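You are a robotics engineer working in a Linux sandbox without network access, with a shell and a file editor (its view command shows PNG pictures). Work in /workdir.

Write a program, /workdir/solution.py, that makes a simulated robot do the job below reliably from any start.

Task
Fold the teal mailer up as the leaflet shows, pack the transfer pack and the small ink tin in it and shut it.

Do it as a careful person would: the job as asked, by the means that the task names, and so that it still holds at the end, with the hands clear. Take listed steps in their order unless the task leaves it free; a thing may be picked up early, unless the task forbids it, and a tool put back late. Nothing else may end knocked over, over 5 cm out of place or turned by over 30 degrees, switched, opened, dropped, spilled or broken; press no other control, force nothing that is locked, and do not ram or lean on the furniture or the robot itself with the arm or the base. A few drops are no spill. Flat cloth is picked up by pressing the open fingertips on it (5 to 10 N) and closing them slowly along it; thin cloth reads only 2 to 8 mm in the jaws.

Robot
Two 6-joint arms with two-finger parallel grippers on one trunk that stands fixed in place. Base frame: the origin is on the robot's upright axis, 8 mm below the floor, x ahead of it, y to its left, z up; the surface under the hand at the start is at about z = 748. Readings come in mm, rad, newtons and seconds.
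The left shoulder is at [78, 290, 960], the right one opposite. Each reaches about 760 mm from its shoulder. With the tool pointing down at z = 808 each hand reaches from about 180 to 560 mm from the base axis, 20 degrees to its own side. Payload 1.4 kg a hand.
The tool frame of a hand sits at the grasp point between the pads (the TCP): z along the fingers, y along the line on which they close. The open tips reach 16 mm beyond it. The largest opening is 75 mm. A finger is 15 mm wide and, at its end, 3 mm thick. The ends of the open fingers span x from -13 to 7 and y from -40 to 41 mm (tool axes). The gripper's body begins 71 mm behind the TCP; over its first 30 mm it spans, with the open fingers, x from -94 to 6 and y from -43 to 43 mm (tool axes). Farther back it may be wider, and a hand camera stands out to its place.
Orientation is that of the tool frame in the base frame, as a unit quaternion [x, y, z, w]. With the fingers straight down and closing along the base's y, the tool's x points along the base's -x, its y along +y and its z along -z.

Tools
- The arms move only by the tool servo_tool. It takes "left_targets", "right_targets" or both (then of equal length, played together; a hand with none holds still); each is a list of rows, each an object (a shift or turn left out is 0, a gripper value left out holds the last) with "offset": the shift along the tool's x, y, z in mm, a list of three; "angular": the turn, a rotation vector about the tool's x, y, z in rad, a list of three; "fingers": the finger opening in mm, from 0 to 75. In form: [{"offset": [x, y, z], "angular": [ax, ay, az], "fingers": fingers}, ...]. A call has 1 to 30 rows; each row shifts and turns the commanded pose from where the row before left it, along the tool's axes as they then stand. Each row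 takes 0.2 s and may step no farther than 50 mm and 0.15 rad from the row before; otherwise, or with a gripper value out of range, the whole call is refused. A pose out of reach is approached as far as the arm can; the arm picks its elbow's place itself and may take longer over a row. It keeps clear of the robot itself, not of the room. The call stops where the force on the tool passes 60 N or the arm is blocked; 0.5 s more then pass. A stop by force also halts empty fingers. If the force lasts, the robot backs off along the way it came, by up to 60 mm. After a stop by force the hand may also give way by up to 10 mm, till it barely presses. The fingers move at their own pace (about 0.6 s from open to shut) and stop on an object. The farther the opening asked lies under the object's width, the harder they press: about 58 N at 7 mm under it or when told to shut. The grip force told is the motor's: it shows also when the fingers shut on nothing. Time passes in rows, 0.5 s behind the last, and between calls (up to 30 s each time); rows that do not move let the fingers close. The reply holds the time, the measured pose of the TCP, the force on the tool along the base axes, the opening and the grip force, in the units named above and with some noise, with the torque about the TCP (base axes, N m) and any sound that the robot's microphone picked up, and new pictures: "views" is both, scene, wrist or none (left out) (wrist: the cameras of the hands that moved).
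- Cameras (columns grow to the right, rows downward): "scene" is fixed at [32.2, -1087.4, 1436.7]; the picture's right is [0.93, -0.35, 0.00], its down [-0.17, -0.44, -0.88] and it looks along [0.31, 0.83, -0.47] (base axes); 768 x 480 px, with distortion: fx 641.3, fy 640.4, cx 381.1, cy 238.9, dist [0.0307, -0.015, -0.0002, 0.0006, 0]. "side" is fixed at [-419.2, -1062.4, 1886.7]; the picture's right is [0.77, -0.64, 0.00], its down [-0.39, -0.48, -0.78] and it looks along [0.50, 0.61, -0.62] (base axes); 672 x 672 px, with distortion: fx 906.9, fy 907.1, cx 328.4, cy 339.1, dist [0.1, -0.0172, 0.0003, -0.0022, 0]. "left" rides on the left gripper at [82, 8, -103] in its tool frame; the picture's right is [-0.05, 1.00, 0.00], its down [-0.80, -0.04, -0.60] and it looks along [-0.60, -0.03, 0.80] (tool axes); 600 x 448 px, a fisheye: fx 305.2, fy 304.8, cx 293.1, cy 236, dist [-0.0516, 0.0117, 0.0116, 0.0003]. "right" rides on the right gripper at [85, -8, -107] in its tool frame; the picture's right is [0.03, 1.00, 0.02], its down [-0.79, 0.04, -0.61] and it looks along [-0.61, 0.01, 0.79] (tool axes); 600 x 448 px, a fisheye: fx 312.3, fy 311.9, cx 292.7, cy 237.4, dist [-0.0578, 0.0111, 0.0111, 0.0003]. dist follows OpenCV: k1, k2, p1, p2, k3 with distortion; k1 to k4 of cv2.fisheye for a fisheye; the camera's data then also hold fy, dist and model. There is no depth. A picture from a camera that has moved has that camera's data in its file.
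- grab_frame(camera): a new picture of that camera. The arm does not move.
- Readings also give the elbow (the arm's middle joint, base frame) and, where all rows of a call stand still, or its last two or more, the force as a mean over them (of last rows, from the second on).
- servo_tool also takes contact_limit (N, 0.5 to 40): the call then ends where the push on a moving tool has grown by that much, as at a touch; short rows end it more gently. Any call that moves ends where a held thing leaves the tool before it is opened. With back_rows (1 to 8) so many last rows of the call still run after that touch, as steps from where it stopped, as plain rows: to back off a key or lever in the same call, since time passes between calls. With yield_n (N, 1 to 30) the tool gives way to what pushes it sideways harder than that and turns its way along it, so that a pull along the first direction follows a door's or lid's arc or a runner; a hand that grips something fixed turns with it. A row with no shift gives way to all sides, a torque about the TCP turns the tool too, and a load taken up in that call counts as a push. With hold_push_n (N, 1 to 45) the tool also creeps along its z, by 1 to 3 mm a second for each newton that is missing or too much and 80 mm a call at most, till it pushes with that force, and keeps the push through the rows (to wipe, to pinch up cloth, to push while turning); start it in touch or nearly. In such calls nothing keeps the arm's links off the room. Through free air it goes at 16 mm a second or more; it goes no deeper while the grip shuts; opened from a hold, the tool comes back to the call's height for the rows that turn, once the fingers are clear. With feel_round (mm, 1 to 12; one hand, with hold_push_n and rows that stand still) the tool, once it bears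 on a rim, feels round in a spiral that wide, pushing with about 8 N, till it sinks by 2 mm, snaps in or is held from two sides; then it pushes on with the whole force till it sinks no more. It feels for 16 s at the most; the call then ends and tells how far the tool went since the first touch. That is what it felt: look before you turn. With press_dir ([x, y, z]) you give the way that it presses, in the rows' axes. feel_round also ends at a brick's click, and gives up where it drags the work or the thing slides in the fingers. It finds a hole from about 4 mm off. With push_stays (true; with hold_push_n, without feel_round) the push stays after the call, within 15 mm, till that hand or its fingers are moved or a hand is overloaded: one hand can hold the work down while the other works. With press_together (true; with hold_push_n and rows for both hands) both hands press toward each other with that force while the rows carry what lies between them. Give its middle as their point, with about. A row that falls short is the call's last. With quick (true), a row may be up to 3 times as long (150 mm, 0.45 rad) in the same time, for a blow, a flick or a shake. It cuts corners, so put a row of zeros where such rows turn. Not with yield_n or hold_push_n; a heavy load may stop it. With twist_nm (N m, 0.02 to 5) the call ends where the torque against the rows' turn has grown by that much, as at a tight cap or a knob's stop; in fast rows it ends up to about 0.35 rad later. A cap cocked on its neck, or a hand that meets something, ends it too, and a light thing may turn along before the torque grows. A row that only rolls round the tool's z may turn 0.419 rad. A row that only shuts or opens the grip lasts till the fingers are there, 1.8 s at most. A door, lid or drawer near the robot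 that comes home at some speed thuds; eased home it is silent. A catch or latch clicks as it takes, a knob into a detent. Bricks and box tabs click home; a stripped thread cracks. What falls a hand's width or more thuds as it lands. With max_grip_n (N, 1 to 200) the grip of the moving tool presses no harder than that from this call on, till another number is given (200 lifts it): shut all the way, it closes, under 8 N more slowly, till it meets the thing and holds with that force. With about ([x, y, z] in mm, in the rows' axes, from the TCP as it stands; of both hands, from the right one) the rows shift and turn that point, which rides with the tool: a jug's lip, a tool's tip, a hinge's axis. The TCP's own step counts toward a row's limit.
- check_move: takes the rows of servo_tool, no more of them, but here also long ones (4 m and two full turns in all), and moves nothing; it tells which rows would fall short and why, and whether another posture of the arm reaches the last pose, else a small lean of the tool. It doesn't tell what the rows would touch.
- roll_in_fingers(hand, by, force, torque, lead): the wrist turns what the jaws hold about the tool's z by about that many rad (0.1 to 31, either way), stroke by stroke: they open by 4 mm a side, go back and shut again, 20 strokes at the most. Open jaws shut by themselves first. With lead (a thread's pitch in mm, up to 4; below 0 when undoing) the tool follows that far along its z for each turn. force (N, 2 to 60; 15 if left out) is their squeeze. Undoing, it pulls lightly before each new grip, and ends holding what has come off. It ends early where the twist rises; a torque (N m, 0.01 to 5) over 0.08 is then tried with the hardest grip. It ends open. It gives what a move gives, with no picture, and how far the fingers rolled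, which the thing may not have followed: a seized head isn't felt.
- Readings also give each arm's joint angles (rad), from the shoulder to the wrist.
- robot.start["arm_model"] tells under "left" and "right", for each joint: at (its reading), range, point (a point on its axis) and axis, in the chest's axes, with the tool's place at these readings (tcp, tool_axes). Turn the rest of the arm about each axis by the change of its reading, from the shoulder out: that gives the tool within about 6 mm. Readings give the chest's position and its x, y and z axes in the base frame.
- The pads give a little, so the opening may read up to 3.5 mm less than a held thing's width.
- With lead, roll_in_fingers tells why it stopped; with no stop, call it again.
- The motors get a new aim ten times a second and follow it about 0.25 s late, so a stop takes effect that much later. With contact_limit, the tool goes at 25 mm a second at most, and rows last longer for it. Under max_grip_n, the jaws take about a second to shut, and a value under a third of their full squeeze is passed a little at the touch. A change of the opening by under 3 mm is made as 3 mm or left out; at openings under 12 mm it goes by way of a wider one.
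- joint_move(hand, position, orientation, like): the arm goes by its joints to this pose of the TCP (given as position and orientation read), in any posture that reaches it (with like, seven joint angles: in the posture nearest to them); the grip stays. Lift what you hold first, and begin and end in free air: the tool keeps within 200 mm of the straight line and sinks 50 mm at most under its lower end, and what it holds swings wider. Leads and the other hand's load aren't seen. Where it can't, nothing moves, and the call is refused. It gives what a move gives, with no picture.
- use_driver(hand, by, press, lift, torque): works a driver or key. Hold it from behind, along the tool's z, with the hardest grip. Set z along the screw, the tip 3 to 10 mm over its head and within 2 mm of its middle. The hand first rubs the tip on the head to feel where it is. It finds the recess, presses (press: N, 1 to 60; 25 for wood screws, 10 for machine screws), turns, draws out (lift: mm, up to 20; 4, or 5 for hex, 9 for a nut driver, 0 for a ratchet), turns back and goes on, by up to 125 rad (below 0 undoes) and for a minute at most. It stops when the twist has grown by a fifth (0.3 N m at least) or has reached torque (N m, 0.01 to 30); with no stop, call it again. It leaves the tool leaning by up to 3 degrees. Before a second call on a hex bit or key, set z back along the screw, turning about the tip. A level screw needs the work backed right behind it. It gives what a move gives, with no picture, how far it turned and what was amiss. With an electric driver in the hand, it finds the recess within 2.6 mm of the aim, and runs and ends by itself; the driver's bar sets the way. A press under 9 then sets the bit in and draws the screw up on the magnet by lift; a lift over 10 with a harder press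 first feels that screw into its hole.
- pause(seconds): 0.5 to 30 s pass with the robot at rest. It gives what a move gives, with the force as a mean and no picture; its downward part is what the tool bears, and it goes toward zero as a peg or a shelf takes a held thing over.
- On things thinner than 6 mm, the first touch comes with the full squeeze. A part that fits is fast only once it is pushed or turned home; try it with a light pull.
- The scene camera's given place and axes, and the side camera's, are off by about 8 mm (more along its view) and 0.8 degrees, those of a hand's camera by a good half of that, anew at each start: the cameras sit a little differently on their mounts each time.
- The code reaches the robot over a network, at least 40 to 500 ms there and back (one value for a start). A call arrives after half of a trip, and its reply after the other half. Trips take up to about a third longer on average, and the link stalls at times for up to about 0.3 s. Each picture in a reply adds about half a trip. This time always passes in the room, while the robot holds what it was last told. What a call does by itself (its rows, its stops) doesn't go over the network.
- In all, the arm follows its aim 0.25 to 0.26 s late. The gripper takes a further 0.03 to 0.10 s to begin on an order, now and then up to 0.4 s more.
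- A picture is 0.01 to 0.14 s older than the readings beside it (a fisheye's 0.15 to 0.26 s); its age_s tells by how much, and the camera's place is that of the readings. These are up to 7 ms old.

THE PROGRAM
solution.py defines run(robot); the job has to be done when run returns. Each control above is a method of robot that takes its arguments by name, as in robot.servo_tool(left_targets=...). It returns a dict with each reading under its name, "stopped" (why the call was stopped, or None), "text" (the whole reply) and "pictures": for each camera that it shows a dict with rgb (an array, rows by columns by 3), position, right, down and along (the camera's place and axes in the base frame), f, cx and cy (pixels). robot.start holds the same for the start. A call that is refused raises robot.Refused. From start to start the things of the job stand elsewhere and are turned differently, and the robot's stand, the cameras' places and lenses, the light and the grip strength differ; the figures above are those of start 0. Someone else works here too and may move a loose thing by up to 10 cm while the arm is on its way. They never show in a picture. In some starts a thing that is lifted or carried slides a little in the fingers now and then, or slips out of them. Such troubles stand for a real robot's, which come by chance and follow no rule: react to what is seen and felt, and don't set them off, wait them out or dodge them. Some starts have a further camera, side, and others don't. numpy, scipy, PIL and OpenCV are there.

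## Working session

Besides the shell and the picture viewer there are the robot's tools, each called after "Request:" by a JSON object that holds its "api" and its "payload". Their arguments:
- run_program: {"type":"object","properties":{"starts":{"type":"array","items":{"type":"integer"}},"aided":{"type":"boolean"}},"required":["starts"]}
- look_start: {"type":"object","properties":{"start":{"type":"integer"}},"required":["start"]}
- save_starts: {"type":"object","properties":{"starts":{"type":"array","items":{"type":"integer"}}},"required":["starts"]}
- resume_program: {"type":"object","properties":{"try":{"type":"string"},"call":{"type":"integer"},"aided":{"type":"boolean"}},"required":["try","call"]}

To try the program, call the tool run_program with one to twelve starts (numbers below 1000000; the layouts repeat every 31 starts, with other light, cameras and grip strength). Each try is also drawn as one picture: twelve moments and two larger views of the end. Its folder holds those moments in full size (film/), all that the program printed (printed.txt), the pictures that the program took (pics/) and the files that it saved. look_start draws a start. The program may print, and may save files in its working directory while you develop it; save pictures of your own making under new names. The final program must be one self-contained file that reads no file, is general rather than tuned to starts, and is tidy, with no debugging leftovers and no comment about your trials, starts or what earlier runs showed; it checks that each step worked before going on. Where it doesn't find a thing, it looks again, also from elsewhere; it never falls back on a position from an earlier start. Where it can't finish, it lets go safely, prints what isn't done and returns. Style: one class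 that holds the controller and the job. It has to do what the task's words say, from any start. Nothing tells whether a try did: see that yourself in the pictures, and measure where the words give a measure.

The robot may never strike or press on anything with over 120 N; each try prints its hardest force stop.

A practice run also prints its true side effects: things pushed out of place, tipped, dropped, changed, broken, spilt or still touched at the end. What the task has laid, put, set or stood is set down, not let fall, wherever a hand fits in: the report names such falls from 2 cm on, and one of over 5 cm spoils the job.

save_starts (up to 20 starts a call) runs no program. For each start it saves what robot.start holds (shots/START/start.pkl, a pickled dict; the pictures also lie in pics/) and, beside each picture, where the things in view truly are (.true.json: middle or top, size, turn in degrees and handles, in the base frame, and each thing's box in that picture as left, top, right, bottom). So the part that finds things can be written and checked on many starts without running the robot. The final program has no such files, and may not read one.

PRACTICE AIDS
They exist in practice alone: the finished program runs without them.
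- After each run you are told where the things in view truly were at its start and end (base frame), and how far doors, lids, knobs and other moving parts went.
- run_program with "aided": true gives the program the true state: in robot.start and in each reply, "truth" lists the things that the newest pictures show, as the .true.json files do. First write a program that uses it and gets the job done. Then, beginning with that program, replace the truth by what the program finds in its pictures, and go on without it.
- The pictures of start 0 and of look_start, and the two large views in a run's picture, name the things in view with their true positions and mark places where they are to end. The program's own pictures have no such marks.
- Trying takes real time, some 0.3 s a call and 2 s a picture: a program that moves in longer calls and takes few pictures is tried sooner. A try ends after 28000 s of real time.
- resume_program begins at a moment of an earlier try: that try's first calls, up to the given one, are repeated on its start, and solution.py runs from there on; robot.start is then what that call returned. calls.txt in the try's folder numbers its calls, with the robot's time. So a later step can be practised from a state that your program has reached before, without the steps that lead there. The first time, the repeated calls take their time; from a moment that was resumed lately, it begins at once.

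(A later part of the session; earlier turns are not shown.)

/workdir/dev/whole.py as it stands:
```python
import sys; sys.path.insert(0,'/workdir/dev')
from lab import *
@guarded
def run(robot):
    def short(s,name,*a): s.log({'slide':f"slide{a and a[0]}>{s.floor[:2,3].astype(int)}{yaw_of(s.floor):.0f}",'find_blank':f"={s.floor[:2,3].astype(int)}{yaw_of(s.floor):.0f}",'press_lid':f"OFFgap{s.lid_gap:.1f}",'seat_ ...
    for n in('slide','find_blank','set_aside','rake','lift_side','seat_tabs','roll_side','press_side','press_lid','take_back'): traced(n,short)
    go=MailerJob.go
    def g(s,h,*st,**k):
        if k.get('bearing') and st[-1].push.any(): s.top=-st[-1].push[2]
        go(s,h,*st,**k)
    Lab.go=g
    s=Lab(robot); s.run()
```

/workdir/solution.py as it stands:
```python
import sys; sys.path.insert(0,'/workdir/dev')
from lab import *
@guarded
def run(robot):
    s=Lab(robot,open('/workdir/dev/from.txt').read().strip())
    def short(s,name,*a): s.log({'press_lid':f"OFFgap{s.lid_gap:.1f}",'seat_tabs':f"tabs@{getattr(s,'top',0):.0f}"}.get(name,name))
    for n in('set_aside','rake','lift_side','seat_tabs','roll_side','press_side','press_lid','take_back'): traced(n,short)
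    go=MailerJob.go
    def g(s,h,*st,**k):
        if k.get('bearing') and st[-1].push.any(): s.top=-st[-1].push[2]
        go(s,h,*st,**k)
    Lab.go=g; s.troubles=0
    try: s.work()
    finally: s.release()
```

Request:
{"api": "resume_program", "payload": {"try": "144_start57", "call": 369, "aided": true}}

```text
start 57: the program ran to its end; ended at 1176 s after 245 calls; force stops 0; side effects: none; picture: runs/147_start57/film.png
truly, at the start (base frame, mm): teal mailer middle [305.0, -17.0, 735.0], turned -81.0 degrees; transfer pack middle [411.0, 226.0, 742.0], turned -10.0 degrees; teal mailer inside top [309.0, -17.0, 736.0], turned -81.0 degrees; small ink tin middle [198.0, -432.0, 743.0], turned 26.0 degrees; teal mailer right inner wall middle [338.0, -219.0, 735.0], turned to 0.0 degrees (shut 90.0, open 0.0); teal mailer right wall top middle [332.0, -185.0, 735.0], turned to 0.0 degrees (shut 90.0, open 0.0); teal mailer right outer wall middle [327.0, -151.0, 735.0], turned to 0.0 degrees (shut 90.0, open 0.0); teal mailer right front ear middle [235.0, -158.0, 735.0], turned to -0.0 degrees (shut 90.0, open 0.0); teal mailer right back ear middle [416.0, -128.0, 735.0], turned to 0.0 degrees (shut 90.0, open 0.0); teal mailer front wall middle [213.0, -32.0, 735.0], turned to 0.0 degrees (shut 90.0, open 0.0); teal mailer right lid wing middle [506.0, -101.0, 735.0], turned to 0.0 degrees (shut 90.0, open 0.0); teal mailer back wall middle [397.0, -2.0, 735.0], turned to -0.0 degrees (shut 90.0, open 0.0); teal mailer left inner wall middle [272.0, 184.0, 735.0], turned to 0.0 degrees (shut 90.0, open 0.0); teal mailer left wall top middle [277.0, 150.0, 735.0], turned to 0.0 degrees (shut 90.0, open 0.0); teal mailer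 lid middle [487.0, 12.0, 735.0], turned to -0.0 degrees (shut 90.0, open 0.0); teal mailer left outer wall middle [283.0, 116.0, 735.0], turned to 0.0 degrees (shut 90.0, open 0.0)
truly, at the end (base frame, mm): teal mailer middle [407.0, -14.0, 735.0], turned -92.0 degrees; transfer pack middle [402.0, 12.0, 745.0], turned -93.0 degrees; teal mailer inside top [411.0, -14.0, 736.0], turned -92.0 degrees; small ink tin middle [401.0, -68.0, 746.0], turned 156.0 degrees; teal mailer right wall top middle [403.0, -114.0, 798.0], turned to 87.3 degrees (shut 90.0, open 0.0); teal mailer left wall top middle [410.0, 86.0, 798.0], turned to 90.2 degrees (shut 90.0, open 0.0); teal mailer right front ear middle [369.0, -113.0, 766.0], turned to 89.5 degrees (shut 90.0, open 0.0); teal mailer right outer wall middle [403.0, -117.0, 767.0], turned to 89.6 degrees (shut 90.0, open 0.0); teal mailer right lid wing middle [404.0, -106.0, 772.0], turned to 89.1 degrees (shut 90.0, open 0.0); teal mailer left front ear middle [376.0, 87.0, 766.0], turned to 89.5 degrees (shut 90.0, open 0.0); teal mailer right inner wall middle [403.0, -110.0, 767.0], turned to 92.0 degrees (shut 90.0, open 0.0); teal mailer left outer wall middle [410.0, 90.0, 767.0], turned to 89.6 degrees (shut 90.0, open 0.0); teal mailer left lid wing middle [410.0, 77.0, 772.0], turned to 94.1 degrees (shut 90.0, open 0.0); teal mailer left inner wall middle [410.0, 83.0, 767.0], turned to 89.2 degrees (shut 90.0, open 0.0); teal mailer right back ear middle [437.0, -115.0, 765.0], turned to 89.9 degrees (shut 90.0, open 0.0); teal mailer left back ear middle [443.0, 85.0, 765.0], turned to 89.6 degrees (shut 90.0, open 0.0)
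truly, parts that move: teal mailer right inner wall turns from 90 (shut) to 0 (open) degrees: 0 at the start, 0 to 115.6 on the way, 92 at the end; teal mailer right wall top turns from 90 (shut) to 0 (open) degrees: 0 at the start, 0 to 87.4 on the way, 87.3 at the end; teal mailer right outer wall turns from 90 (shut) to 0 (open) degrees: 0 at the start, 0 to 90.4 on the way, 89.6 at the end; teal mailer right front ear turns from 90 (shut) to 0 (open) degrees: -0 at the start, -0 to 90.7 on the way, 89.5 at the end; teal mailer right back ear turns from 90 (shut) to 0 (open) degrees: 0 at the start, 0 to 96.4 on the way, 89.9 at the end; teal mailer front wall turns from 90 (shut) to 0 (open) degrees: 0 at the start, 0 to 89.4 on the way, 89.2 at the end; teal mailer right lid wing turns from 90 (shut) to 0 (open) degrees: 0 at the start, 0 to 156.5 on the way, 89.1 at the end; teal mailer back wall turns from 90 (shut) to 0 (open) degrees: -0 at the start, -0 to 91.8 on the way, 91.2 at the end
```

```bash
cd /workdir && d=$(ls -d runs/* | tail -1); echo $d; cut -c1-200 $d/log.txt; cat $d/err.txt
```

```text
runs/147_start57
>> fold_side right
take_back
raise_back 378 B=22 F=86 lid=-9 Lbe=95 Lfe=86 Lw=90 Rbe=89 Rfe=86 Rw=96 | box[0 4] yaw0  ERR Rbe+7 
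take_back
raise_back 388 B=71 lid=-38 Lbe=89 | box[0 2] yaw0   
take_back
raise_back 395 B=91 | box[0 1] yaw0   
take_back
raise_back 402  | box[0 3] yaw0   
fold_side 408  | box[2 3] yaw0   
lift_side
fold_side 425  | box[1 3] yaw0   
   KEY heard click, click
tabs@26
roll_side
fold_side 445 Lbe=92 Ro=90 Rt=82 Ri=97 | box[ 0 -1] yaw1  ERR Rt+7 
press_side
attempt 453 Rfe=90 Rt=86 Ri=93 | box[0 3] yaw0   
>> bring_back
attempt 463 Rw=89 | box[0 4] yaw0   
>> fold_side left
fold_side 472  | box[-1  3] yaw-0   
lift_side
fold_side 489 Lw=96 | box[0 4] yaw0  ERR Lw-6 
   KEY heard click, click
tabs@19
roll_side
fold_side 505 Lfe=90 Lo=90 Lt=85 Li=94 | box[2 1] yaw-0  ERR Lw-5 
lock_side 511  | box[1 3] yaw0  ERR Ri-5 
press_side
lock_side 517 Lt=90 Li=89 | box[1 2] yaw0  ERR Ri-5 
press_side
attempt 523  | box[1 2] yaw0   
>> pack transfer pack
>> put_in transfer pack
attempt 542  | box[1 3] yaw-0   
filled 7216 [-26.  -5.  10.] [ 423. -200.    8.]
attempt 546  | box[1 3] yaw0   
>> pack small ink tin
>> put_in small ink tin
set_aside
attempt 579 F=89 | box[0 3] yaw0   
filled 9264 [-26.  -5.  10.] [54. -4. 11.]
attempt 583  | box[0 3] yaw0   
>> shut left
shut 598 lid=3 tuck=64 | box[1 2] yaw-0   
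OFFgap-5.7
attempt 609  | box[2 2] yaw0   cat: runs/147_start57/err.txt: No such file or directory
```

```bash
cd /workdir && cp dev/whole.py solution.py && python3 dev/dry.py 7 2>&1 | grep -v "card\|SHELF\|arms 2" | tail -3
```

```text
The mailer is folded, packed and shut.
dry done
```

Request:
{"api": "run_program", "payload": {"starts": [100,101,104,106,107,109,110,111,115,117,120,121], "aided": true}}

```text
start 100: the program ran to its end; ended at 852 s after 500 calls; force stops 0; side effects: none; picture: runs/148_start100/film.png
truly, at the start (base frame, mm): teal mailer middle [435.0, -64.0, 749.0], turned -138.0 degrees; transfer pack middle [432.0, 226.0, 757.0], turned -106.0 degrees; teal mailer inside top [437.0, -67.0, 751.0], turned -138.0 degrees; small ink tin middle [364.0, -489.0, 757.0], turned 81.0 degrees; teal mailer front wall middle [372.0, 4.0, 749.0], turned to 0.0 degrees (shut 90.0, open 0.0); teal mailer left front ear middle [467.0, 89.0, 749.0], turned to -0.0 degrees (shut 90.0, open 0.0); teal mailer right front ear middle [279.0, -82.0, 749.0], turned to -0.0 degrees (shut 90.0, open 0.0); teal mailer left outer wall middle [534.0, 27.0, 749.0], turned to 0.0 degrees (shut 90.0, open 0.0); teal mailer right outer wall middle [335.0, -155.0, 749.0], turned to 0.0 degrees (shut 90.0, open 0.0); teal mailer left wall top middle [560.0, 50.0, 749.0], turned to 0.0 degrees (shut 90.0, open 0.0); teal mailer right wall top middle [309.0, -179.0, 749.0], turned to 0.0 degrees (shut 90.0, open 0.0); teal mailer left inner wall middle [585.0, 73.0, 749.0], turned to 0.0 degrees (shut 90.0, open 0.0); teal mailer back wall middle [497.0, -133.0, 749.0], turned to -0.0 degrees (shut 90.0, open 0.0); teal mailer right inner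 wall middle [284.0, -202.0, 749.0], turned to 0.0 degrees (shut 90.0, open 0.0); teal mailer left back ear middle [590.0, -46.0, 749.0], turned to 0.0 degrees (shut 90.0, open 0.0); teal mailer right back ear middle [402.0, -218.0, 749.0], turned to 0.0 degrees (shut 90.0, open 0.0)
truly, at the end (base frame, mm): teal mailer middle [429.0, 17.0, 749.0], turned -87.0 degrees; transfer pack middle [467.0, 362.0, 757.0], turned -172.0 degrees; teal mailer inside top [433.0, 17.0, 751.0], turned -87.0 degrees; small ink tin middle [364.0, -489.0, 757.0], turned 81.0 degrees; teal mailer left lid wing middle [492.0, 114.0, 878.0], turned to 83.4 degrees (shut 90.0, open 0.0); teal mailer left wall top middle [425.0, 117.0, 813.0], turned to 83.5 degrees (shut 90.0, open 0.0); teal mailer right lid wing middle [500.0, -74.0, 878.0], turned to 85.7 degrees (shut 90.0, open 0.0); teal mailer right wall top middle [434.0, -83.0, 812.0], turned to 90.7 degrees (shut 90.0, open 0.0); teal mailer left front ear middle [391.0, 115.0, 780.0], turned to 89.5 degrees (shut 90.0, open 0.0); teal mailer right front ear middle [399.0, -85.0, 780.0], turned to 89.5 degrees (shut 90.0, open 0.0); teal mailer left outer wall middle [425.0, 120.0, 781.0], turned to 89.6 degrees (shut 90.0, open 0.0); teal mailer left inner wall middle [425.0, 113.0, 782.0], turned to 95.8 degrees (shut 90.0, open 0.0); teal mailer right outer wall middle [434.0, -87.0, 781.0], turned to 89.6 degrees (shut 90.0, open 0.0); teal mailer right inner wall middle [434.0, -79.0, 781.0], turned to 88.7 degrees (shut 90.0, open 0.0); teal mailer left back ear middle [459.0, 118.0, 780.0], turned to 89.5 degrees (shut 90.0, open 0.0); teal mailer right back ear middle [468.0, -82.0, 780.0], turned to 89.5 degrees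 (shut 90.0, open 0.0)
truly, parts that move: teal mailer front wall turns from 90 (shut) to 0 (open) degrees: 0 at the start, 0 to 161.8 on the way, 89.5 at the end; teal mailer left front ear turns from 90 (shut) to 0 (open) degrees: -0 at the start, -78.9 to 161 on the way, 89.5 at the end; teal mailer right front ear turns from 90 (shut) to 0 (open) degrees: -0 at the start, -78.9 to 161 on the way, 89.5 at the end; teal mailer left outer wall turns from 90 (shut) to 0 (open) degrees: 0 at the start, 0 to 90.4 on the way, 89.6 at the end; teal mailer right outer wall turns from 90 (shut) to 0 (open) degrees: 0 at the start, 0 to 90.4 on the way, 89.6 at the end; teal mailer left wall top turns from 90 (shut) to 0 (open) degrees: 0 at the start, 0 to 95 on the way, 83.5 at the end; teal mailer right wall top turns from 90 (shut) to 0 (open) degrees: 0 at the start, 0 to 99.2 on the way, 90.7 at the end; teal mailer left inner wall turns from 90 (shut) to 0 (open) degrees: 0 at the start, 0 to 115 on the way, 95.8 at the end
Giving up: it didn't work to bring the mailer within reach. Not done: bring the mailer within reach; put the transfer pack in; put the small ink tin in; shut the lid.

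start 101: the program ran to its end; ended at 1008 s after 519 calls; force stops 0; side effects: none; picture: runs/148_start101/film.png
truly, at the start (base frame, mm): teal mailer middle [378.0, -43.0, 740.0], turned -82.0 degrees; transfer pack middle [332.0, 269.0, 748.0], turned -17.0 degrees; teal mailer inside top [382.0, -43.0, 742.0], turned -82.0 degrees; small ink tin middle [333.0, -390.0, 749.0], turned 147.0 degrees; teal mailer left outer wall middle [361.0, 90.0, 740.0], turned to 0.0 degrees (shut 90.0, open 0.0); teal mailer left wall top middle [356.0, 125.0, 740.0], turned to 0.0 degrees (shut 90.0, open 0.0); teal mailer left front ear middle [271.0, 71.0, 740.0], turned to -0.0 degrees (shut 90.0, open 0.0); teal mailer left inner wall middle [352.0, 159.0, 740.0], turned to 0.0 degrees (shut 90.0, open 0.0); teal mailer left back ear middle [453.0, 95.0, 740.0], turned to 0.0 degrees (shut 90.0, open 0.0); teal mailer front wall middle [287.0, -56.0, 740.0], turned to 0.0 degrees (shut 90.0, open 0.0); teal mailer right front ear middle [304.0, -182.0, 740.0], turned to -0.0 degrees (shut 90.0, open 0.0); teal mailer right wall top middle [401.0, -212.0, 740.0], turned to 0.0 degrees (shut 90.0, open 0.0); teal mailer right inner wall middle [405.0, -246.0, 740.0], turned to 0.0 degrees (shut 90.0, open 0.0); teal mailer right outer wall middle [396.0, -177.0, 740.0], turned to 0.0 degrees (shut 90.0, open 0.0); teal mailer back wall middle [471.0, -31.0, 740.0], turned to -0.0 degrees (shut 90.0, open 0.0); teal mailer left lid wing middle [547.0, 95.0, 740.0], turned to 0.0 degrees (shut 90.0, open 0.0)
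truly, at the end (base frame, mm): teal mailer middle [409.0, -9.0, 740.0], turned -91.0 degrees; transfer pack middle [408.0, 20.0, 751.0], turned -91.0 degrees; teal mailer inside top [413.0, -9.0, 742.0], turned -91.0 degrees; small ink tin middle [406.0, -65.0, 752.0], turned -105.0 degrees; teal mailer right wall top middle [407.0, -109.0, 804.0], turned to 89.2 degrees (shut 90.0, open 0.0); teal mailer left wall top middle [411.0, 91.0, 803.0], turned to 90.8 degrees (shut 90.0, open 0.0); teal mailer right front ear middle [373.0, -109.0, 771.0], turned to 89.5 degrees (shut 90.0, open 0.0); teal mailer right outer wall middle [407.0, -113.0, 772.0], turned to 89.6 degrees (shut 90.0, open 0.0); teal mailer right lid wing middle [407.0, -102.0, 778.0], turned to 89.1 degrees (shut 90.0, open 0.0); teal mailer right inner wall middle [407.0, -106.0, 773.0], turned to 90.2 degrees (shut 90.0, open 0.0); teal mailer left front ear middle [376.0, 92.0, 771.0], turned to 89.5 degrees (shut 90.0, open 0.0); teal mailer left outer wall middle [411.0, 94.0, 772.0], turned to 89.6 degrees (shut 90.0, open 0.0); teal mailer left lid wing middle [411.0, 81.0, 778.0], turned to 94.5 degrees (shut 90.0, open 0.0); teal mailer left inner wall middle [411.0, 87.0, 772.0], turned to 88.6 degrees (shut 90.0, open 0.0); teal mailer right back ear middle [440.0, -110.0, 770.0], turned to 89.6 degrees (shut 90.0, open 0.0); teal mailer left back ear middle [444.0, 90.0, 770.0], turned to 89.6 degrees (shut 90.0, open 0.0)
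truly, parts that move: teal mailer left outer wall turns from 90 (shut) to 0 (open) degrees: 0 at the start, 0 to 90.4 on the way, 89.6 at the end; teal mailer left wall top turns from 90 (shut) to 0 (open) degrees: 0 at the start, 0 to 92.5 on the way, 90.8 at the end; teal mailer left front ear turns from 90 (shut) to 0 (open) degrees: -0 at the start, -78.9 to 161.5 on the way, 89.5 at the end; teal mailer left inner wall turns from 90 (shut) to 0 (open) degrees: 0 at the start, 0 to 111 on the way, 88.6 at the end; teal mailer left back ear turns from 90 (shut) to 0 (open) degrees: 0 at the start, 0 to 172 on the way, 89.6 at the end; teal mailer front wall turns from 90 (shut) to 0 (open) degrees: 0 at the start, 0 to 162.1 on the way, 89.3 at the end; teal mailer right front ear turns from 90 (shut) to 0 (open) degrees: -0 at the start, -78.9 to 162.6 on the way, 89.5 at the end; teal mailer right wall top turns from 90 (shut) to 0 (open) degrees: 0 at the start, 0 to 93.2 on the way, 89.2 at the end
Trying again: the left hand doesn't hold what it should.
The mailer is folded, packed and shut.

start 104: the program ran to its end; ended at 935 s after 566 calls; force stops 0; side effects: transfer pack was let fall 5 cm into its place; picture: runs/148_start104/film.png
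truly, at the start (base frame, mm): teal mailer middle [355.0, 25.0, 747.0], turned 166.0 degrees; transfer pack middle [378.0, 256.0, 754.0], turned -86.0 degrees; teal mailer inside top [354.0, 21.0, 748.0], turned 166.0 degrees; small ink tin middle [340.0, -373.0, 754.0], turned -125.0 degrees; teal mailer front wall middle [377.0, 115.0, 747.0], turned to 0.0 degrees (shut 90.0, open 0.0); teal mailer right front ear middle [252.0, 144.0, 747.0], turned to -0.0 degrees (shut 90.0, open 0.0); teal mailer right outer wall middle [224.0, 56.0, 747.0], turned to -0.0 degrees (shut 90.0, open 0.0); teal mailer right wall top middle [190.0, 64.0, 747.0], turned to 0.0 degrees (shut 90.0, open 0.0); teal mailer back wall middle [333.0, -66.0, 747.0], turned to -0.0 degrees (shut 90.0, open 0.0); teal mailer right inner wall middle [156.0, 73.0, 747.0], turned to 0.0 degrees (shut 90.0, open 0.0); teal mailer right back ear middle [209.0, -35.0, 747.0], turned to 0.0 degrees (shut 90.0, open 0.0); teal mailer left front ear middle [500.0, 84.0, 747.0], turned to -0.0 degrees (shut 90.0, open 0.0); teal mailer left outer wall middle [486.0, -7.0, 747.0], turned to 0.0 degrees (shut 90.0, open 0.0); teal mailer tuck flap middle [291.0, -240.0, 747.0], turned to -0.0 degrees (shut 90.0, open 0.0); teal mailer left wall top middle [520.0, -15.0, 747.0], turned to 0.0 degrees (shut 90.0, open 0.0); teal mailer left back ear middle [457.0, -95.0, 747.0], turned to 0.0 degrees (shut 90.0, open 0.0)
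truly, at the end (base frame, mm): teal mailer middle [420.0, 10.0, 747.0], turned -91.0 degrees; transfer pack middle [421.0, 36.0, 757.0], turned 90.0 degrees; teal mailer inside top [424.0, 10.0, 748.0], turned -91.0 degrees; small ink tin middle [419.0, -48.0, 757.0], turned -19.0 degrees; teal mailer left wall top middle [421.0, 110.0, 810.0], turned to 88.6 degrees (shut 90.0, open 0.0); teal mailer right wall top middle [419.0, -91.0, 810.0], turned to 90.1 degrees (shut 90.0, open 0.0); teal mailer left front ear middle [387.0, 110.0, 777.0], turned to 89.5 degrees (shut 90.0, open 0.0); teal mailer right front ear middle [385.0, -90.0, 777.0], turned to 89.5 degrees (shut 90.0, open 0.0); teal mailer left outer wall middle [422.0, 113.0, 778.0], turned to 89.6 degrees (shut 90.0, open 0.0); teal mailer right outer wall middle [419.0, -94.0, 778.0], turned to 89.6 degrees (shut 90.0, open 0.0); teal mailer left lid wing middle [422.0, 102.0, 784.0], turned to 89.1 degrees (shut 90.0, open 0.0); teal mailer right lid wing middle [420.0, -83.0, 784.0], turned to 89.5 degrees (shut 90.0, open 0.0); teal mailer left inner wall middle [421.0, 106.0, 779.0], turned to 90.8 degrees (shut 90.0, open 0.0); teal mailer right inner wall middle [419.0, -87.0, 779.0], turned to 89.3 degrees (shut 90.0, open 0.0); teal mailer left back ear middle [455.0, 109.0, 776.0], turned to 89.6 degrees (shut 90.0, open 0.0); teal mailer right back ear middle [453.0, -91.0, 776.0], turned to 89.6 degrees (shut 90.0, open 0.0)
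truly, parts that move: teal mailer front wall turns from 90 (shut) to 0 (open) degrees: 0 at the start, 0 to 161.8 on the way, 89.2 at the end; teal mailer right front ear turns from 90 (shut) to 0 (open) degrees: -0 at the start, -78.9 to 161.6 on the way, 89.5 at the end; teal mailer right outer wall turns from 90 (shut) to 0 (open) degrees: -0 at the start, -0 to 90.4 on the way, 89.6 at the end; teal mailer right wall top turns from 90 (shut) to 0 (open) degrees: 0 at the start, 0 to 99.2 on the way, 90.1 at the end; teal mailer back wall turns from 90 (shut) to 0 (open) degrees: -0 at the start, -0 to 91.2 on the way, 91.2 at the end; teal mailer right inner wall turns from 90 (shut) to 0 (open) degrees: 0 at the start, 0 to 112 on the way, 89.3 at the end; teal mailer right back ear turns from 90 (shut) to 0 (open) degrees: 0 at the start, 0 to 172 on the way, 89.6 at the end; teal mailer left front ear turns from 90 (shut) to 0 (open) degrees: -0 at the start, -78.9 to 161.6 on the way, 89.5 at the end
Trying again: a move was cut short (stopped in row 6 (left hand): the held thing left the tool; the commanded pose is now the measured one).
The mailer is folded, packed and shut.

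start 106: the program ran to its end; ended at 844 s after 483 calls; force stops 0; side effects: none; picture: runs/148_start106/film.png
truly, at the start (base frame, mm): teal mailer middle [373.0, -79.0, 739.0], turned -34.0 degrees; transfer pack middle [305.0, 381.0, 746.0], turned 100.0 degrees; teal mailer inside top [375.0, -75.0, 741.0], turned -34.0 degrees; small ink tin middle [504.0, -355.0, 747.0], turned 101.0 degrees; teal mailer left back ear middle [317.0, 68.0, 739.0], turned to 0.0 degrees (shut 90.0, open 0.0); teal mailer left wall top middle [231.0, 15.0, 739.0], turned to 0.0 degrees (shut 90.0, open 0.0); teal mailer left inner wall middle [202.0, 34.0, 739.0], turned to 0.0 degrees (shut 90.0, open 0.0); teal mailer left outer wall middle [260.0, -4.0, 739.0], turned to 0.0 degrees (shut 90.0, open 0.0); teal mailer left lid wing middle [379.0, 140.0, 739.0], turned to 0.0 degrees (shut 90.0, open 0.0); teal mailer left front ear middle [216.0, -85.0, 739.0], turned to -0.0 degrees (shut 90.0, open 0.0); teal mailer back wall middle [424.0, -1.0, 739.0], turned to -0.0 degrees (shut 90.0, open 0.0); teal mailer lid middle [475.0, 75.0, 739.0], turned to -0.0 degrees (shut 90.0, open 0.0); teal mailer front wall middle [321.0, -156.0, 739.0], turned to 0.0 degrees (shut 90.0, open 0.0); teal mailer tuck flap middle [523.0, 148.0, 739.0], turned to -0.0 degrees (shut 90.0, open 0.0); teal mailer right front ear middle [428.0, -226.0, 739.0], turned to -0.0 degrees (shut 90.0, open 0.0); teal mailer right back ear middle [529.0, -73.0, 739.0], turned to 0.0 degrees (shut 90.0, open 0.0)
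truly, at the end (base frame, mm): teal mailer middle [456.0, -2.0, 739.0], turned -90.0 degrees; transfer pack middle [305.0, 381.0, 746.0], turned 100.0 degrees; teal mailer inside top [460.0, -2.0, 741.0], turned -90.0 degrees; small ink tin middle [504.0, -355.0, 747.0], turned 101.0 degrees; teal mailer left lid wing middle [521.0, 93.0, 867.0], turned to 83.1 degrees (shut 90.0, open 0.0); teal mailer left wall top middle [455.0, 98.0, 803.0], turned to 86.1 degrees (shut 90.0, open 0.0); teal mailer right lid wing middle [522.0, -95.0, 868.0], turned to 86.8 degrees (shut 90.0, open 0.0); teal mailer right wall top middle [457.0, -102.0, 803.0], turned to 88.4 degrees (shut 90.0, open 0.0); teal mailer left front ear middle [421.0, 98.0, 770.0], turned to 89.5 degrees (shut 90.0, open 0.0); teal mailer right front ear middle [423.0, -102.0, 770.0], turned to 89.5 degrees (shut 90.0, open 0.0); teal mailer left outer wall middle [455.0, 102.0, 771.0], turned to 89.6 degrees (shut 90.0, open 0.0); teal mailer right outer wall middle [457.0, -106.0, 771.0], turned to 89.6 degrees (shut 90.0, open 0.0); teal mailer left inner wall middle [455.0, 94.0, 772.0], turned to 93.3 degrees (shut 90.0, open 0.0); teal mailer right inner wall middle [457.0, -98.0, 772.0], turned to 90.9 degrees (shut 90.0, open 0.0); teal mailer left back ear middle [490.0, 98.0, 770.0], turned to 89.5 degrees (shut 90.0, open 0.0); teal mailer right back ear middle [491.0, -102.0, 770.0], turned to 89.5 degrees (shut 90.0, open 0.0)
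truly, parts that move: teal mailer left back ear turns from 90 (shut) to 0 (open) degrees: 0 at the start, 0 to 172 on the way, 89.5 at the end; teal mailer left wall top turns from 90 (shut) to 0 (open) degrees: 0 at the start, 0 to 93.8 on the way, 86.1 at the end; teal mailer left inner wall turns from 90 (shut) to 0 (open) degrees: 0 at the start, 0 to 114.5 on the way, 93.3 at the end; teal mailer left outer wall turns from 90 (shut) to 0 (open) degrees: 0 at the start, 0 to 90.4 on the way, 89.6 at the end; teal mailer left lid wing turns from 90 (shut) to 0 (open) degrees: 0 at the start, 0 to 172 on the way, 83.1 at the end; teal mailer left front ear turns from 90 (shut) to 0 (open) degrees: -0 at the start, -78.8 to 161.5 on the way, 89.5 at the end; teal mailer back wall turns from 90 (shut) to 0 (open) degrees: -0 at the start, -0 to 90.2 on the way, 89.7 at the end; teal mailer lid turns from 90 (shut) to 0 (open) degrees: -0 at the start, -30.9 to -0 on the way, -24 at the end
Giving up: it didn't work to bring the mailer within reach. Not done: bring the mailer within reach; put the transfer pack in; put the small ink tin in; shut the lid.

start 107: the program ran to its end; ended at 931 s after 532 calls; force stops 0; side effects: none; picture: runs/148_start107/film.png
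truly, at the start (base frame, mm): teal mailer middle [460.0, -176.0, 739.0], turned 0.0 degrees; transfer pack middle [537.0, 193.0, 747.0], turned -53.0 degrees; teal mailer inside top [460.0, -172.0, 740.0], turned 0.0 degrees; small ink tin middle [385.0, -577.0, 746.0], turned 101.0 degrees; teal mailer left front ear middle [333.0, -268.0, 739.0], turned to -0.0 degrees (shut 90.0, open 0.0); teal mailer tuck flap middle [460.0, 96.0, 739.0], turned to -0.0 degrees (shut 90.0, open 0.0); teal mailer left lid wing middle [345.0, 9.0, 739.0], turned to 0.0 degrees (shut 90.0, open 0.0); teal mailer left inner wall middle [256.0, -176.0, 739.0], turned to 0.0 degrees (shut 90.0, open 0.0); teal mailer left wall top middle [290.0, -176.0, 739.0], turned to 0.0 degrees (shut 90.0, open 0.0); teal mailer front wall middle [460.0, -269.0, 739.0], turned to 0.0 degrees (shut 90.0, open 0.0)
truly, at the end (base frame, mm): teal mailer middle [407.0, -3.0, 739.0], turned -91.0 degrees; transfer pack middle [407.0, 25.0, 750.0], turned -91.0 degrees; teal mailer inside top [411.0, -3.0, 740.0], turned -91.0 degrees; small ink tin middle [404.0, -57.0, 749.0], turned -130.0 degrees; teal mailer right wall top middle [405.0, -103.0, 802.0], turned to 87.7 degrees (shut 90.0, open 0.0); teal mailer left wall top middle [409.0, 97.0, 802.0], turned to 89.4 degrees (shut 90.0, open 0.0); teal mailer right front ear middle [371.0, -103.0, 769.0], turned to 89.5 degrees (shut 90.0, open 0.0); teal mailer left front ear middle [375.0, 98.0, 769.0], turned to 89.5 degrees (shut 90.0, open 0.0); teal mailer right outer wall middle [405.0, -107.0, 770.0], turned to 89.6 degrees (shut 90.0, open 0.0); teal mailer right lid wing middle [406.0, -96.0, 776.0], turned to 89.1 degrees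 (shut 90.0, open 0.0); teal mailer right inner wall middle [406.0, -100.0, 771.0], turned to 91.6 degrees (shut 90.0, open 0.0); teal mailer left outer wall middle [409.0, 100.0, 770.0], turned to 89.6 degrees (shut 90.0, open 0.0); teal mailer left lid wing middle [409.0, 87.0, 776.0], turned to 93.3 degrees (shut 90.0, open 0.0); teal mailer left inner wall middle [409.0, 93.0, 771.0], turned to 89.9 degrees (shut 90.0, open 0.0); teal mailer right back ear middle [439.0, -104.0, 768.0], turned to 89.6 degrees (shut 90.0, open 0.0); teal mailer left back ear middle [443.0, 96.0, 768.0], turned to 89.6 degrees (shut 90.0, open 0.0)
truly, parts that move: teal mailer left front ear turns from 90 (shut) to 0 (open) degrees: -0 at the start, -73 to 161.3 on the way, 89.5 at the end; teal mailer tuck flap turns from 90 (shut) to 0 (open) degrees: -0 at the start, -2.8 to 122.4 on the way, 88.6 at the end; teal mailer left lid wing turns from 90 (shut) to 0 (open) degrees: 0 at the start, -0.5 to 172 on the way, 93.3 at the end; teal mailer left inner wall turns from 90 (shut) to 0 (open) degrees: 0 at the start, 0 to 112.4 on the way, 89.9 at the end; teal mailer left wall top turns from 90 (shut) to 0 (open) degrees: 0 at the start, 0 to 97.7 on the way, 89.4 at the end; teal mailer front wall turns from 90 (shut) to 0 (open) degrees: 0 at the start, 0 to 159.7 on the way, 89.2 at the end; teal mailer left back ear turns from 90 (shut) to 0 (open) degrees: 0 at the start, 0 to 172 on the way, 89.6 at the end; teal mailer lid turns from 90 (shut) to 0 (open) degrees: -0 at the start, -44.2 to 91 on the way, 91 at the end
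The mailer is folded, packed and shut.

start 109: the program did not end by itself; ended at 20 s after 18 calls; force stops 0; side effects: none; picture: runs/148_start109/film.png
truly, at the start (base frame, mm): teal mailer middle [393.0, -168.0, 740.0], turned -118.0 degrees; transfer pack middle [494.0, 206.0, 747.0], turned 141.0 degrees; teal mailer inside top [397.0, -170.0, 741.0], turned -118.0 degrees; small ink tin middle [388.0, -503.0, 747.0], turned -167.0 degrees; teal mailer right outer wall middle [330.0, -288.0, 740.0], turned to 0.0 degrees (shut 90.0, open 0.0); teal mailer right front ear middle [253.0, -238.0, 740.0], turned to -0.0 degrees (shut 90.0, open 0.0); teal mailer right wall top middle [314.0, -318.0, 740.0], turned to 0.0 degrees (shut 90.0, open 0.0); teal mailer right inner wall middle [298.0, -349.0, 740.0], turned to 0.0 degrees (shut 90.0, open 0.0); teal mailer right back ear middle [415.0, -324.0, 740.0], turned to 0.0 degrees (shut 90.0, open 0.0); teal mailer front wall middle [311.0, -125.0, 740.0], turned to 0.0 degrees (shut 90.0, open 0.0); teal mailer back wall middle [476.0, -212.0, 740.0], turned to -0.0 degrees (shut 90.0, open 0.0); teal mailer right lid wing middle [503.0, -357.0, 740.0], turned to 0.0 degrees (shut 90.0, open 0.0); teal mailer lid middle [556.0, -255.0, 740.0], turned to -0.0 degrees (shut 90.0, open 0.0); teal mailer left front ear middle [372.0, -13.0, 740.0], turned to -0.0 degrees (shut 90.0, open 0.0); teal mailer left outer wall middle [457.0, -49.0, 740.0], turned to 0.0 degrees (shut 90.0, open 0.0); teal mailer left back ear middle [534.0, -99.0, 740.0], turned to 0.0 degrees (shut 90.0, open 0.0)
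truly, at the end (base frame, mm): teal mailer middle [393.0, -168.0, 740.0], turned -118.0 degrees; transfer pack middle [494.0, 206.0, 747.0], turned 141.0 degrees; teal mailer inside top [397.0, -170.0, 741.0], turned -118.0 degrees; small ink tin middle [388.0, -503.0, 747.0], turned -167.0 degrees; teal mailer right outer wall middle [330.0, -288.0, 740.0], turned to 0.0 degrees (shut 90.0, open 0.0); teal mailer right front ear middle [253.0, -238.0, 740.0], turned to -0.0 degrees (shut 90.0, open 0.0); teal mailer front wall middle [311.0, -125.0, 740.0], turned to 0.0 degrees (shut 90.0, open 0.0); teal mailer right wall top middle [314.0, -318.0, 740.0], turned to 0.0 degrees (shut 90.0, open 0.0); teal mailer right inner wall middle [298.0, -349.0, 740.0], turned to 0.0 degrees (shut 90.0, open 0.0); teal mailer right back ear middle [415.0, -324.0, 740.0], turned to 0.0 degrees (shut 90.0, open 0.0); teal mailer back wall middle [476.0, -212.0, 740.0], turned to -0.0 degrees (shut 90.0, open 0.0); teal mailer left front ear middle [372.0, -13.0, 740.0], turned to -0.0 degrees (shut 90.0, open 0.0); teal mailer left outer wall middle [457.0, -49.0, 740.0], turned to 0.0 degrees (shut 90.0, open 0.0); teal mailer right lid wing middle [503.0, -357.0, 740.0], turned to 0.0 degrees (shut 90.0, open 0.0); teal mailer lid middle [556.0, -255.0, 740.0], turned to -0.0 degrees (shut 90.0, open 0.0); teal mailer left back ear middle [534.0, -99.0, 740.0], turned to 0.0 degrees (shut 90.0, open 0.0)
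truly, parts that move: teal mailer right outer wall turns from 90 (shut) to 0 (open) degrees: 0 at the start, 0 to 0 on the way, 0 at the end; teal mailer right front ear turns from 90 (shut) to 0 (open) degrees: -0 at the start, -0 to -0 on the way, -0 at the end; teal mailer right wall top turns from 90 (shut) to 0 (open) degrees: 0 at the start, 0 to 0 on the way, 0 at the end; teal mailer right inner wall turns from 90 (shut) to 0 (open) degrees: 0 at the start, 0 to 0 on the way, 0 at the end; teal mailer right back ear turns from 90 (shut) to 0 (open) degrees: 0 at the start, 0 to 0 on the way, 0 at the end; teal mailer front wall turns from 90 (shut) to 0 (open) degrees: 0 at the start, 0 to 0 on the way, 0 at the end; teal mailer back wall turns from 90 (shut) to 0 (open) degrees: -0 at the start, -0 to -0 on the way, -0 at the end; teal mailer right lid wing turns from 90 (shut) to 0 (open) degrees: 0 at the start, 0 to 0 on the way, 0 at the end

start 110: the program ran to its end; ended at 944 s after 525 calls; force stops 0; side effects: none; picture: runs/148_start110/film.png
truly, at the start (base frame, mm): teal mailer middle [428.0, -88.0, 743.0], turned -150.0 degrees; transfer pack middle [318.0, 235.0, 750.0], turned -60.0 degrees; teal mailer inside top [430.0, -91.0, 745.0], turned -150.0 degrees; small ink tin middle [336.0, -408.0, 750.0], turned 22.0 degrees; teal mailer right front ear middle [272.0, -73.0, 743.0], turned to -0.0 degrees (shut 90.0, open 0.0); teal mailer front wall middle [382.0, -8.0, 743.0], turned to 0.0 degrees (shut 90.0, open 0.0); teal mailer right back ear middle [364.0, -231.0, 743.0], turned to 0.0 degrees (shut 90.0, open 0.0); teal mailer right inner wall middle [252.0, -190.0, 743.0], turned to 0.0 degrees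 (shut 90.0, open 0.0); teal mailer right wall top middle [281.0, -173.0, 743.0], turned to 0.0 degrees (shut 90.0, open 0.0); teal mailer right outer wall middle [312.0, -156.0, 743.0], turned to 0.0 degrees (shut 90.0, open 0.0); teal mailer right lid wing middle [422.0, -306.0, 743.0], turned to 0.0 degrees (shut 90.0, open 0.0); teal mailer left front ear middle [492.0, 56.0, 743.0], turned to -0.0 degrees (shut 90.0, open 0.0); teal mailer back wall middle [475.0, -168.0, 743.0], turned to -0.0 degrees (shut 90.0, open 0.0); teal mailer lid middle [521.0, -247.0, 743.0], turned to -0.0 degrees (shut 90.0, open 0.0); teal mailer left outer wall middle [545.0, -20.0, 743.0], turned to 0.0 degrees (shut 90.0, open 0.0); teal mailer left wall top middle [575.0, -2.0, 743.0], turned to 0.0 degrees (shut 90.0, open 0.0)
truly, at the end (base frame, mm): teal mailer middle [421.0, 9.0, 743.0], turned -92.0 degrees; transfer pack middle [422.0, 35.0, 753.0], turned -93.0 degrees; teal mailer inside top [425.0, 9.0, 745.0], turned -92.0 degrees; small ink tin middle [419.0, -46.0, 753.0], turned 133.0 degrees; teal mailer left wall top middle [426.0, 109.0, 806.0], turned to 90.6 degrees (shut 90.0, open 0.0); teal mailer right wall top middle [417.0, -91.0, 806.0], turned to 89.7 degrees (shut 90.0, open 0.0); teal mailer left front ear middle [391.0, 111.0, 774.0], turned to 89.5 degrees (shut 90.0, open 0.0); teal mailer left outer wall middle [426.0, 113.0, 775.0], turned to 89.6 degrees (shut 90.0, open 0.0); teal mailer right front ear middle [383.0, -89.0, 774.0], turned to 89.5 degrees (shut 90.0, open 0.0); teal mailer left lid wing middle [425.0, 99.0, 781.0], turned to 95.4 degrees (shut 90.0, open 0.0); teal mailer left inner wall middle [425.0, 105.0, 775.0],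 turned to 88.8 degrees (shut 90.0, open 0.0); teal mailer right outer wall middle [417.0, -94.0, 775.0], turned to 89.6 degrees (shut 90.0, open 0.0); teal mailer right lid wing middle [418.0, -83.0, 780.0], turned to 89.1 degrees (shut 90.0, open 0.0); teal mailer right inner wall middle [417.0, -87.0, 775.0], turned to 89.7 degrees (shut 90.0, open 0.0); teal mailer left back ear middle [459.0, 108.0, 773.0], turned to 89.6 degrees (shut 90.0, open 0.0); teal mailer right back ear middle [450.0, -92.0, 773.0], turned to 89.6 degrees (shut 90.0, open 0.0)
truly, parts that move: teal mailer right front ear turns from 90 (shut) to 0 (open) degrees: -0 at the start, -69.9 to 161.1 on the way, 89.5 at the end; teal mailer front wall turns from 90 (shut) to 0 (open) degrees: 0 at the start, 0 to 158.7 on the way, 89.2 at the end; teal mailer right back ear turns from 90 (shut) to 0 (open) degrees: 0 at the start, 0 to 172 on the way, 89.6 at the end; teal mailer right inner wall turns from 90 (shut) to 0 (open) degrees: 0 at the start, 0 to 113.6 on the way, 89.7 at the end; teal mailer right wall top turns from 90 (shut) to 0 (open) degrees: 0 at the start, 0 to 98.7 on the way, 89.7 at the end; teal mailer right outer wall turns from 90 (shut) to 0 (open) degrees: 0 at the start, 0 to 90.4 on the way, 89.6 at the end; teal mailer right lid wing turns from 90 (shut) to 0 (open) degrees: 0 at the start, 0 to 172 on the way, 89.1 at the end; teal mailer left front ear turns from 90 (shut) to 0 (open) degrees: -0 at the start, -69.8 to 161.8 on the way, 89.5 at the end
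The mailer is folded, packed and shut.

start 111: the program ran to its end; ended at 992 s after 531 calls; force stops 0; side effects: none; picture: runs/148_start111/film.png
truly, at the start (base frame, mm): teal mailer middle [427.0, 128.0, 750.0], turned -60.0 degrees; transfer pack middle [467.0, 399.0, 758.0], turned -61.0 degrees; teal mailer inside top [431.0, 130.0, 751.0], turned -60.0 degrees; small ink tin middle [425.0, -123.0, 758.0], turned 123.0 degrees; teal mailer left inner wall middle [326.0, 305.0, 750.0], turned to 0.0 degrees (shut 90.0, open 0.0); teal mailer left wall top middle [343.0, 275.0, 750.0], turned to 0.0 degrees (shut 90.0, open 0.0); teal mailer left outer wall middle [360.0, 245.0, 750.0], turned to 0.0 degrees (shut 90.0, open 0.0); teal mailer left back ear middle [443.0, 284.0, 750.0], turned to 0.0 degrees (shut 90.0, open 0.0); teal mailer left front ear middle [284.0, 192.0, 750.0], turned to -0.0 degrees (shut 90.0, open 0.0); teal mailer right front ear middle [412.0, -28.0, 750.0], turned to -0.0 degrees (shut 90.0, open 0.0); teal mailer left lid wing middle [530.0, 320.0, 750.0], turned to 0.0 degrees (shut 90.0, open 0.0)
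truly, at the end (base frame, mm): teal mailer middle [423.0, 0.0, 750.0], turned -85.0 degrees; transfer pack middle [419.0, 26.0, 761.0], turned -85.0 degrees; teal mailer inside top [427.0, 0.0, 751.0], turned -85.0 degrees; small ink tin middle [427.0, -53.0, 761.0], turned -169.0 degrees; teal mailer left wall top middle [413.0, 100.0, 813.0], turned to 91.2 degrees (shut 90.0, open 0.0); teal mailer right wall top middle [432.0, -100.0, 813.0], turned to 89.8 degrees (shut 90.0, open 0.0); teal mailer left front ear middle [379.0, 96.0, 781.0], turned to 89.5 degrees (shut 90.0, open 0.0); teal mailer left outer wall middle [413.0, 103.0, 782.0], turned to 89.6 degrees (shut 90.0, open 0.0); teal mailer right front ear middle [398.0, -103.0, 781.0], turned to 89.5 degrees (shut 90.0, open 0.0); teal mailer left lid wing middle [414.0, 89.0, 787.0], turned to 95.6 degrees (shut 90.0, open 0.0); teal mailer left inner wall middle [413.0, 96.0, 782.0], turned to 88.1 degrees (shut 90.0, open 0.0); teal mailer right outer wall middle [432.0, -103.0, 782.0], turned to 89.6 degrees (shut 90.0, open 0.0); teal mailer right lid wing middle [432.0, -92.0, 787.0], turned to 89.9 degrees (shut 90.0, open 0.0); teal mailer left back ear middle [446.0, 103.0, 780.0], turned to 89.6 degrees (shut 90.0, open 0.0); teal mailer right inner wall middle [432.0, -96.0, 782.0], turned to 89.6 degrees (shut 90.0, open 0.0); teal mailer right back ear middle [465.0, -97.0, 780.0], turned to 89.6 degrees (shut 90.0, open 0.0)
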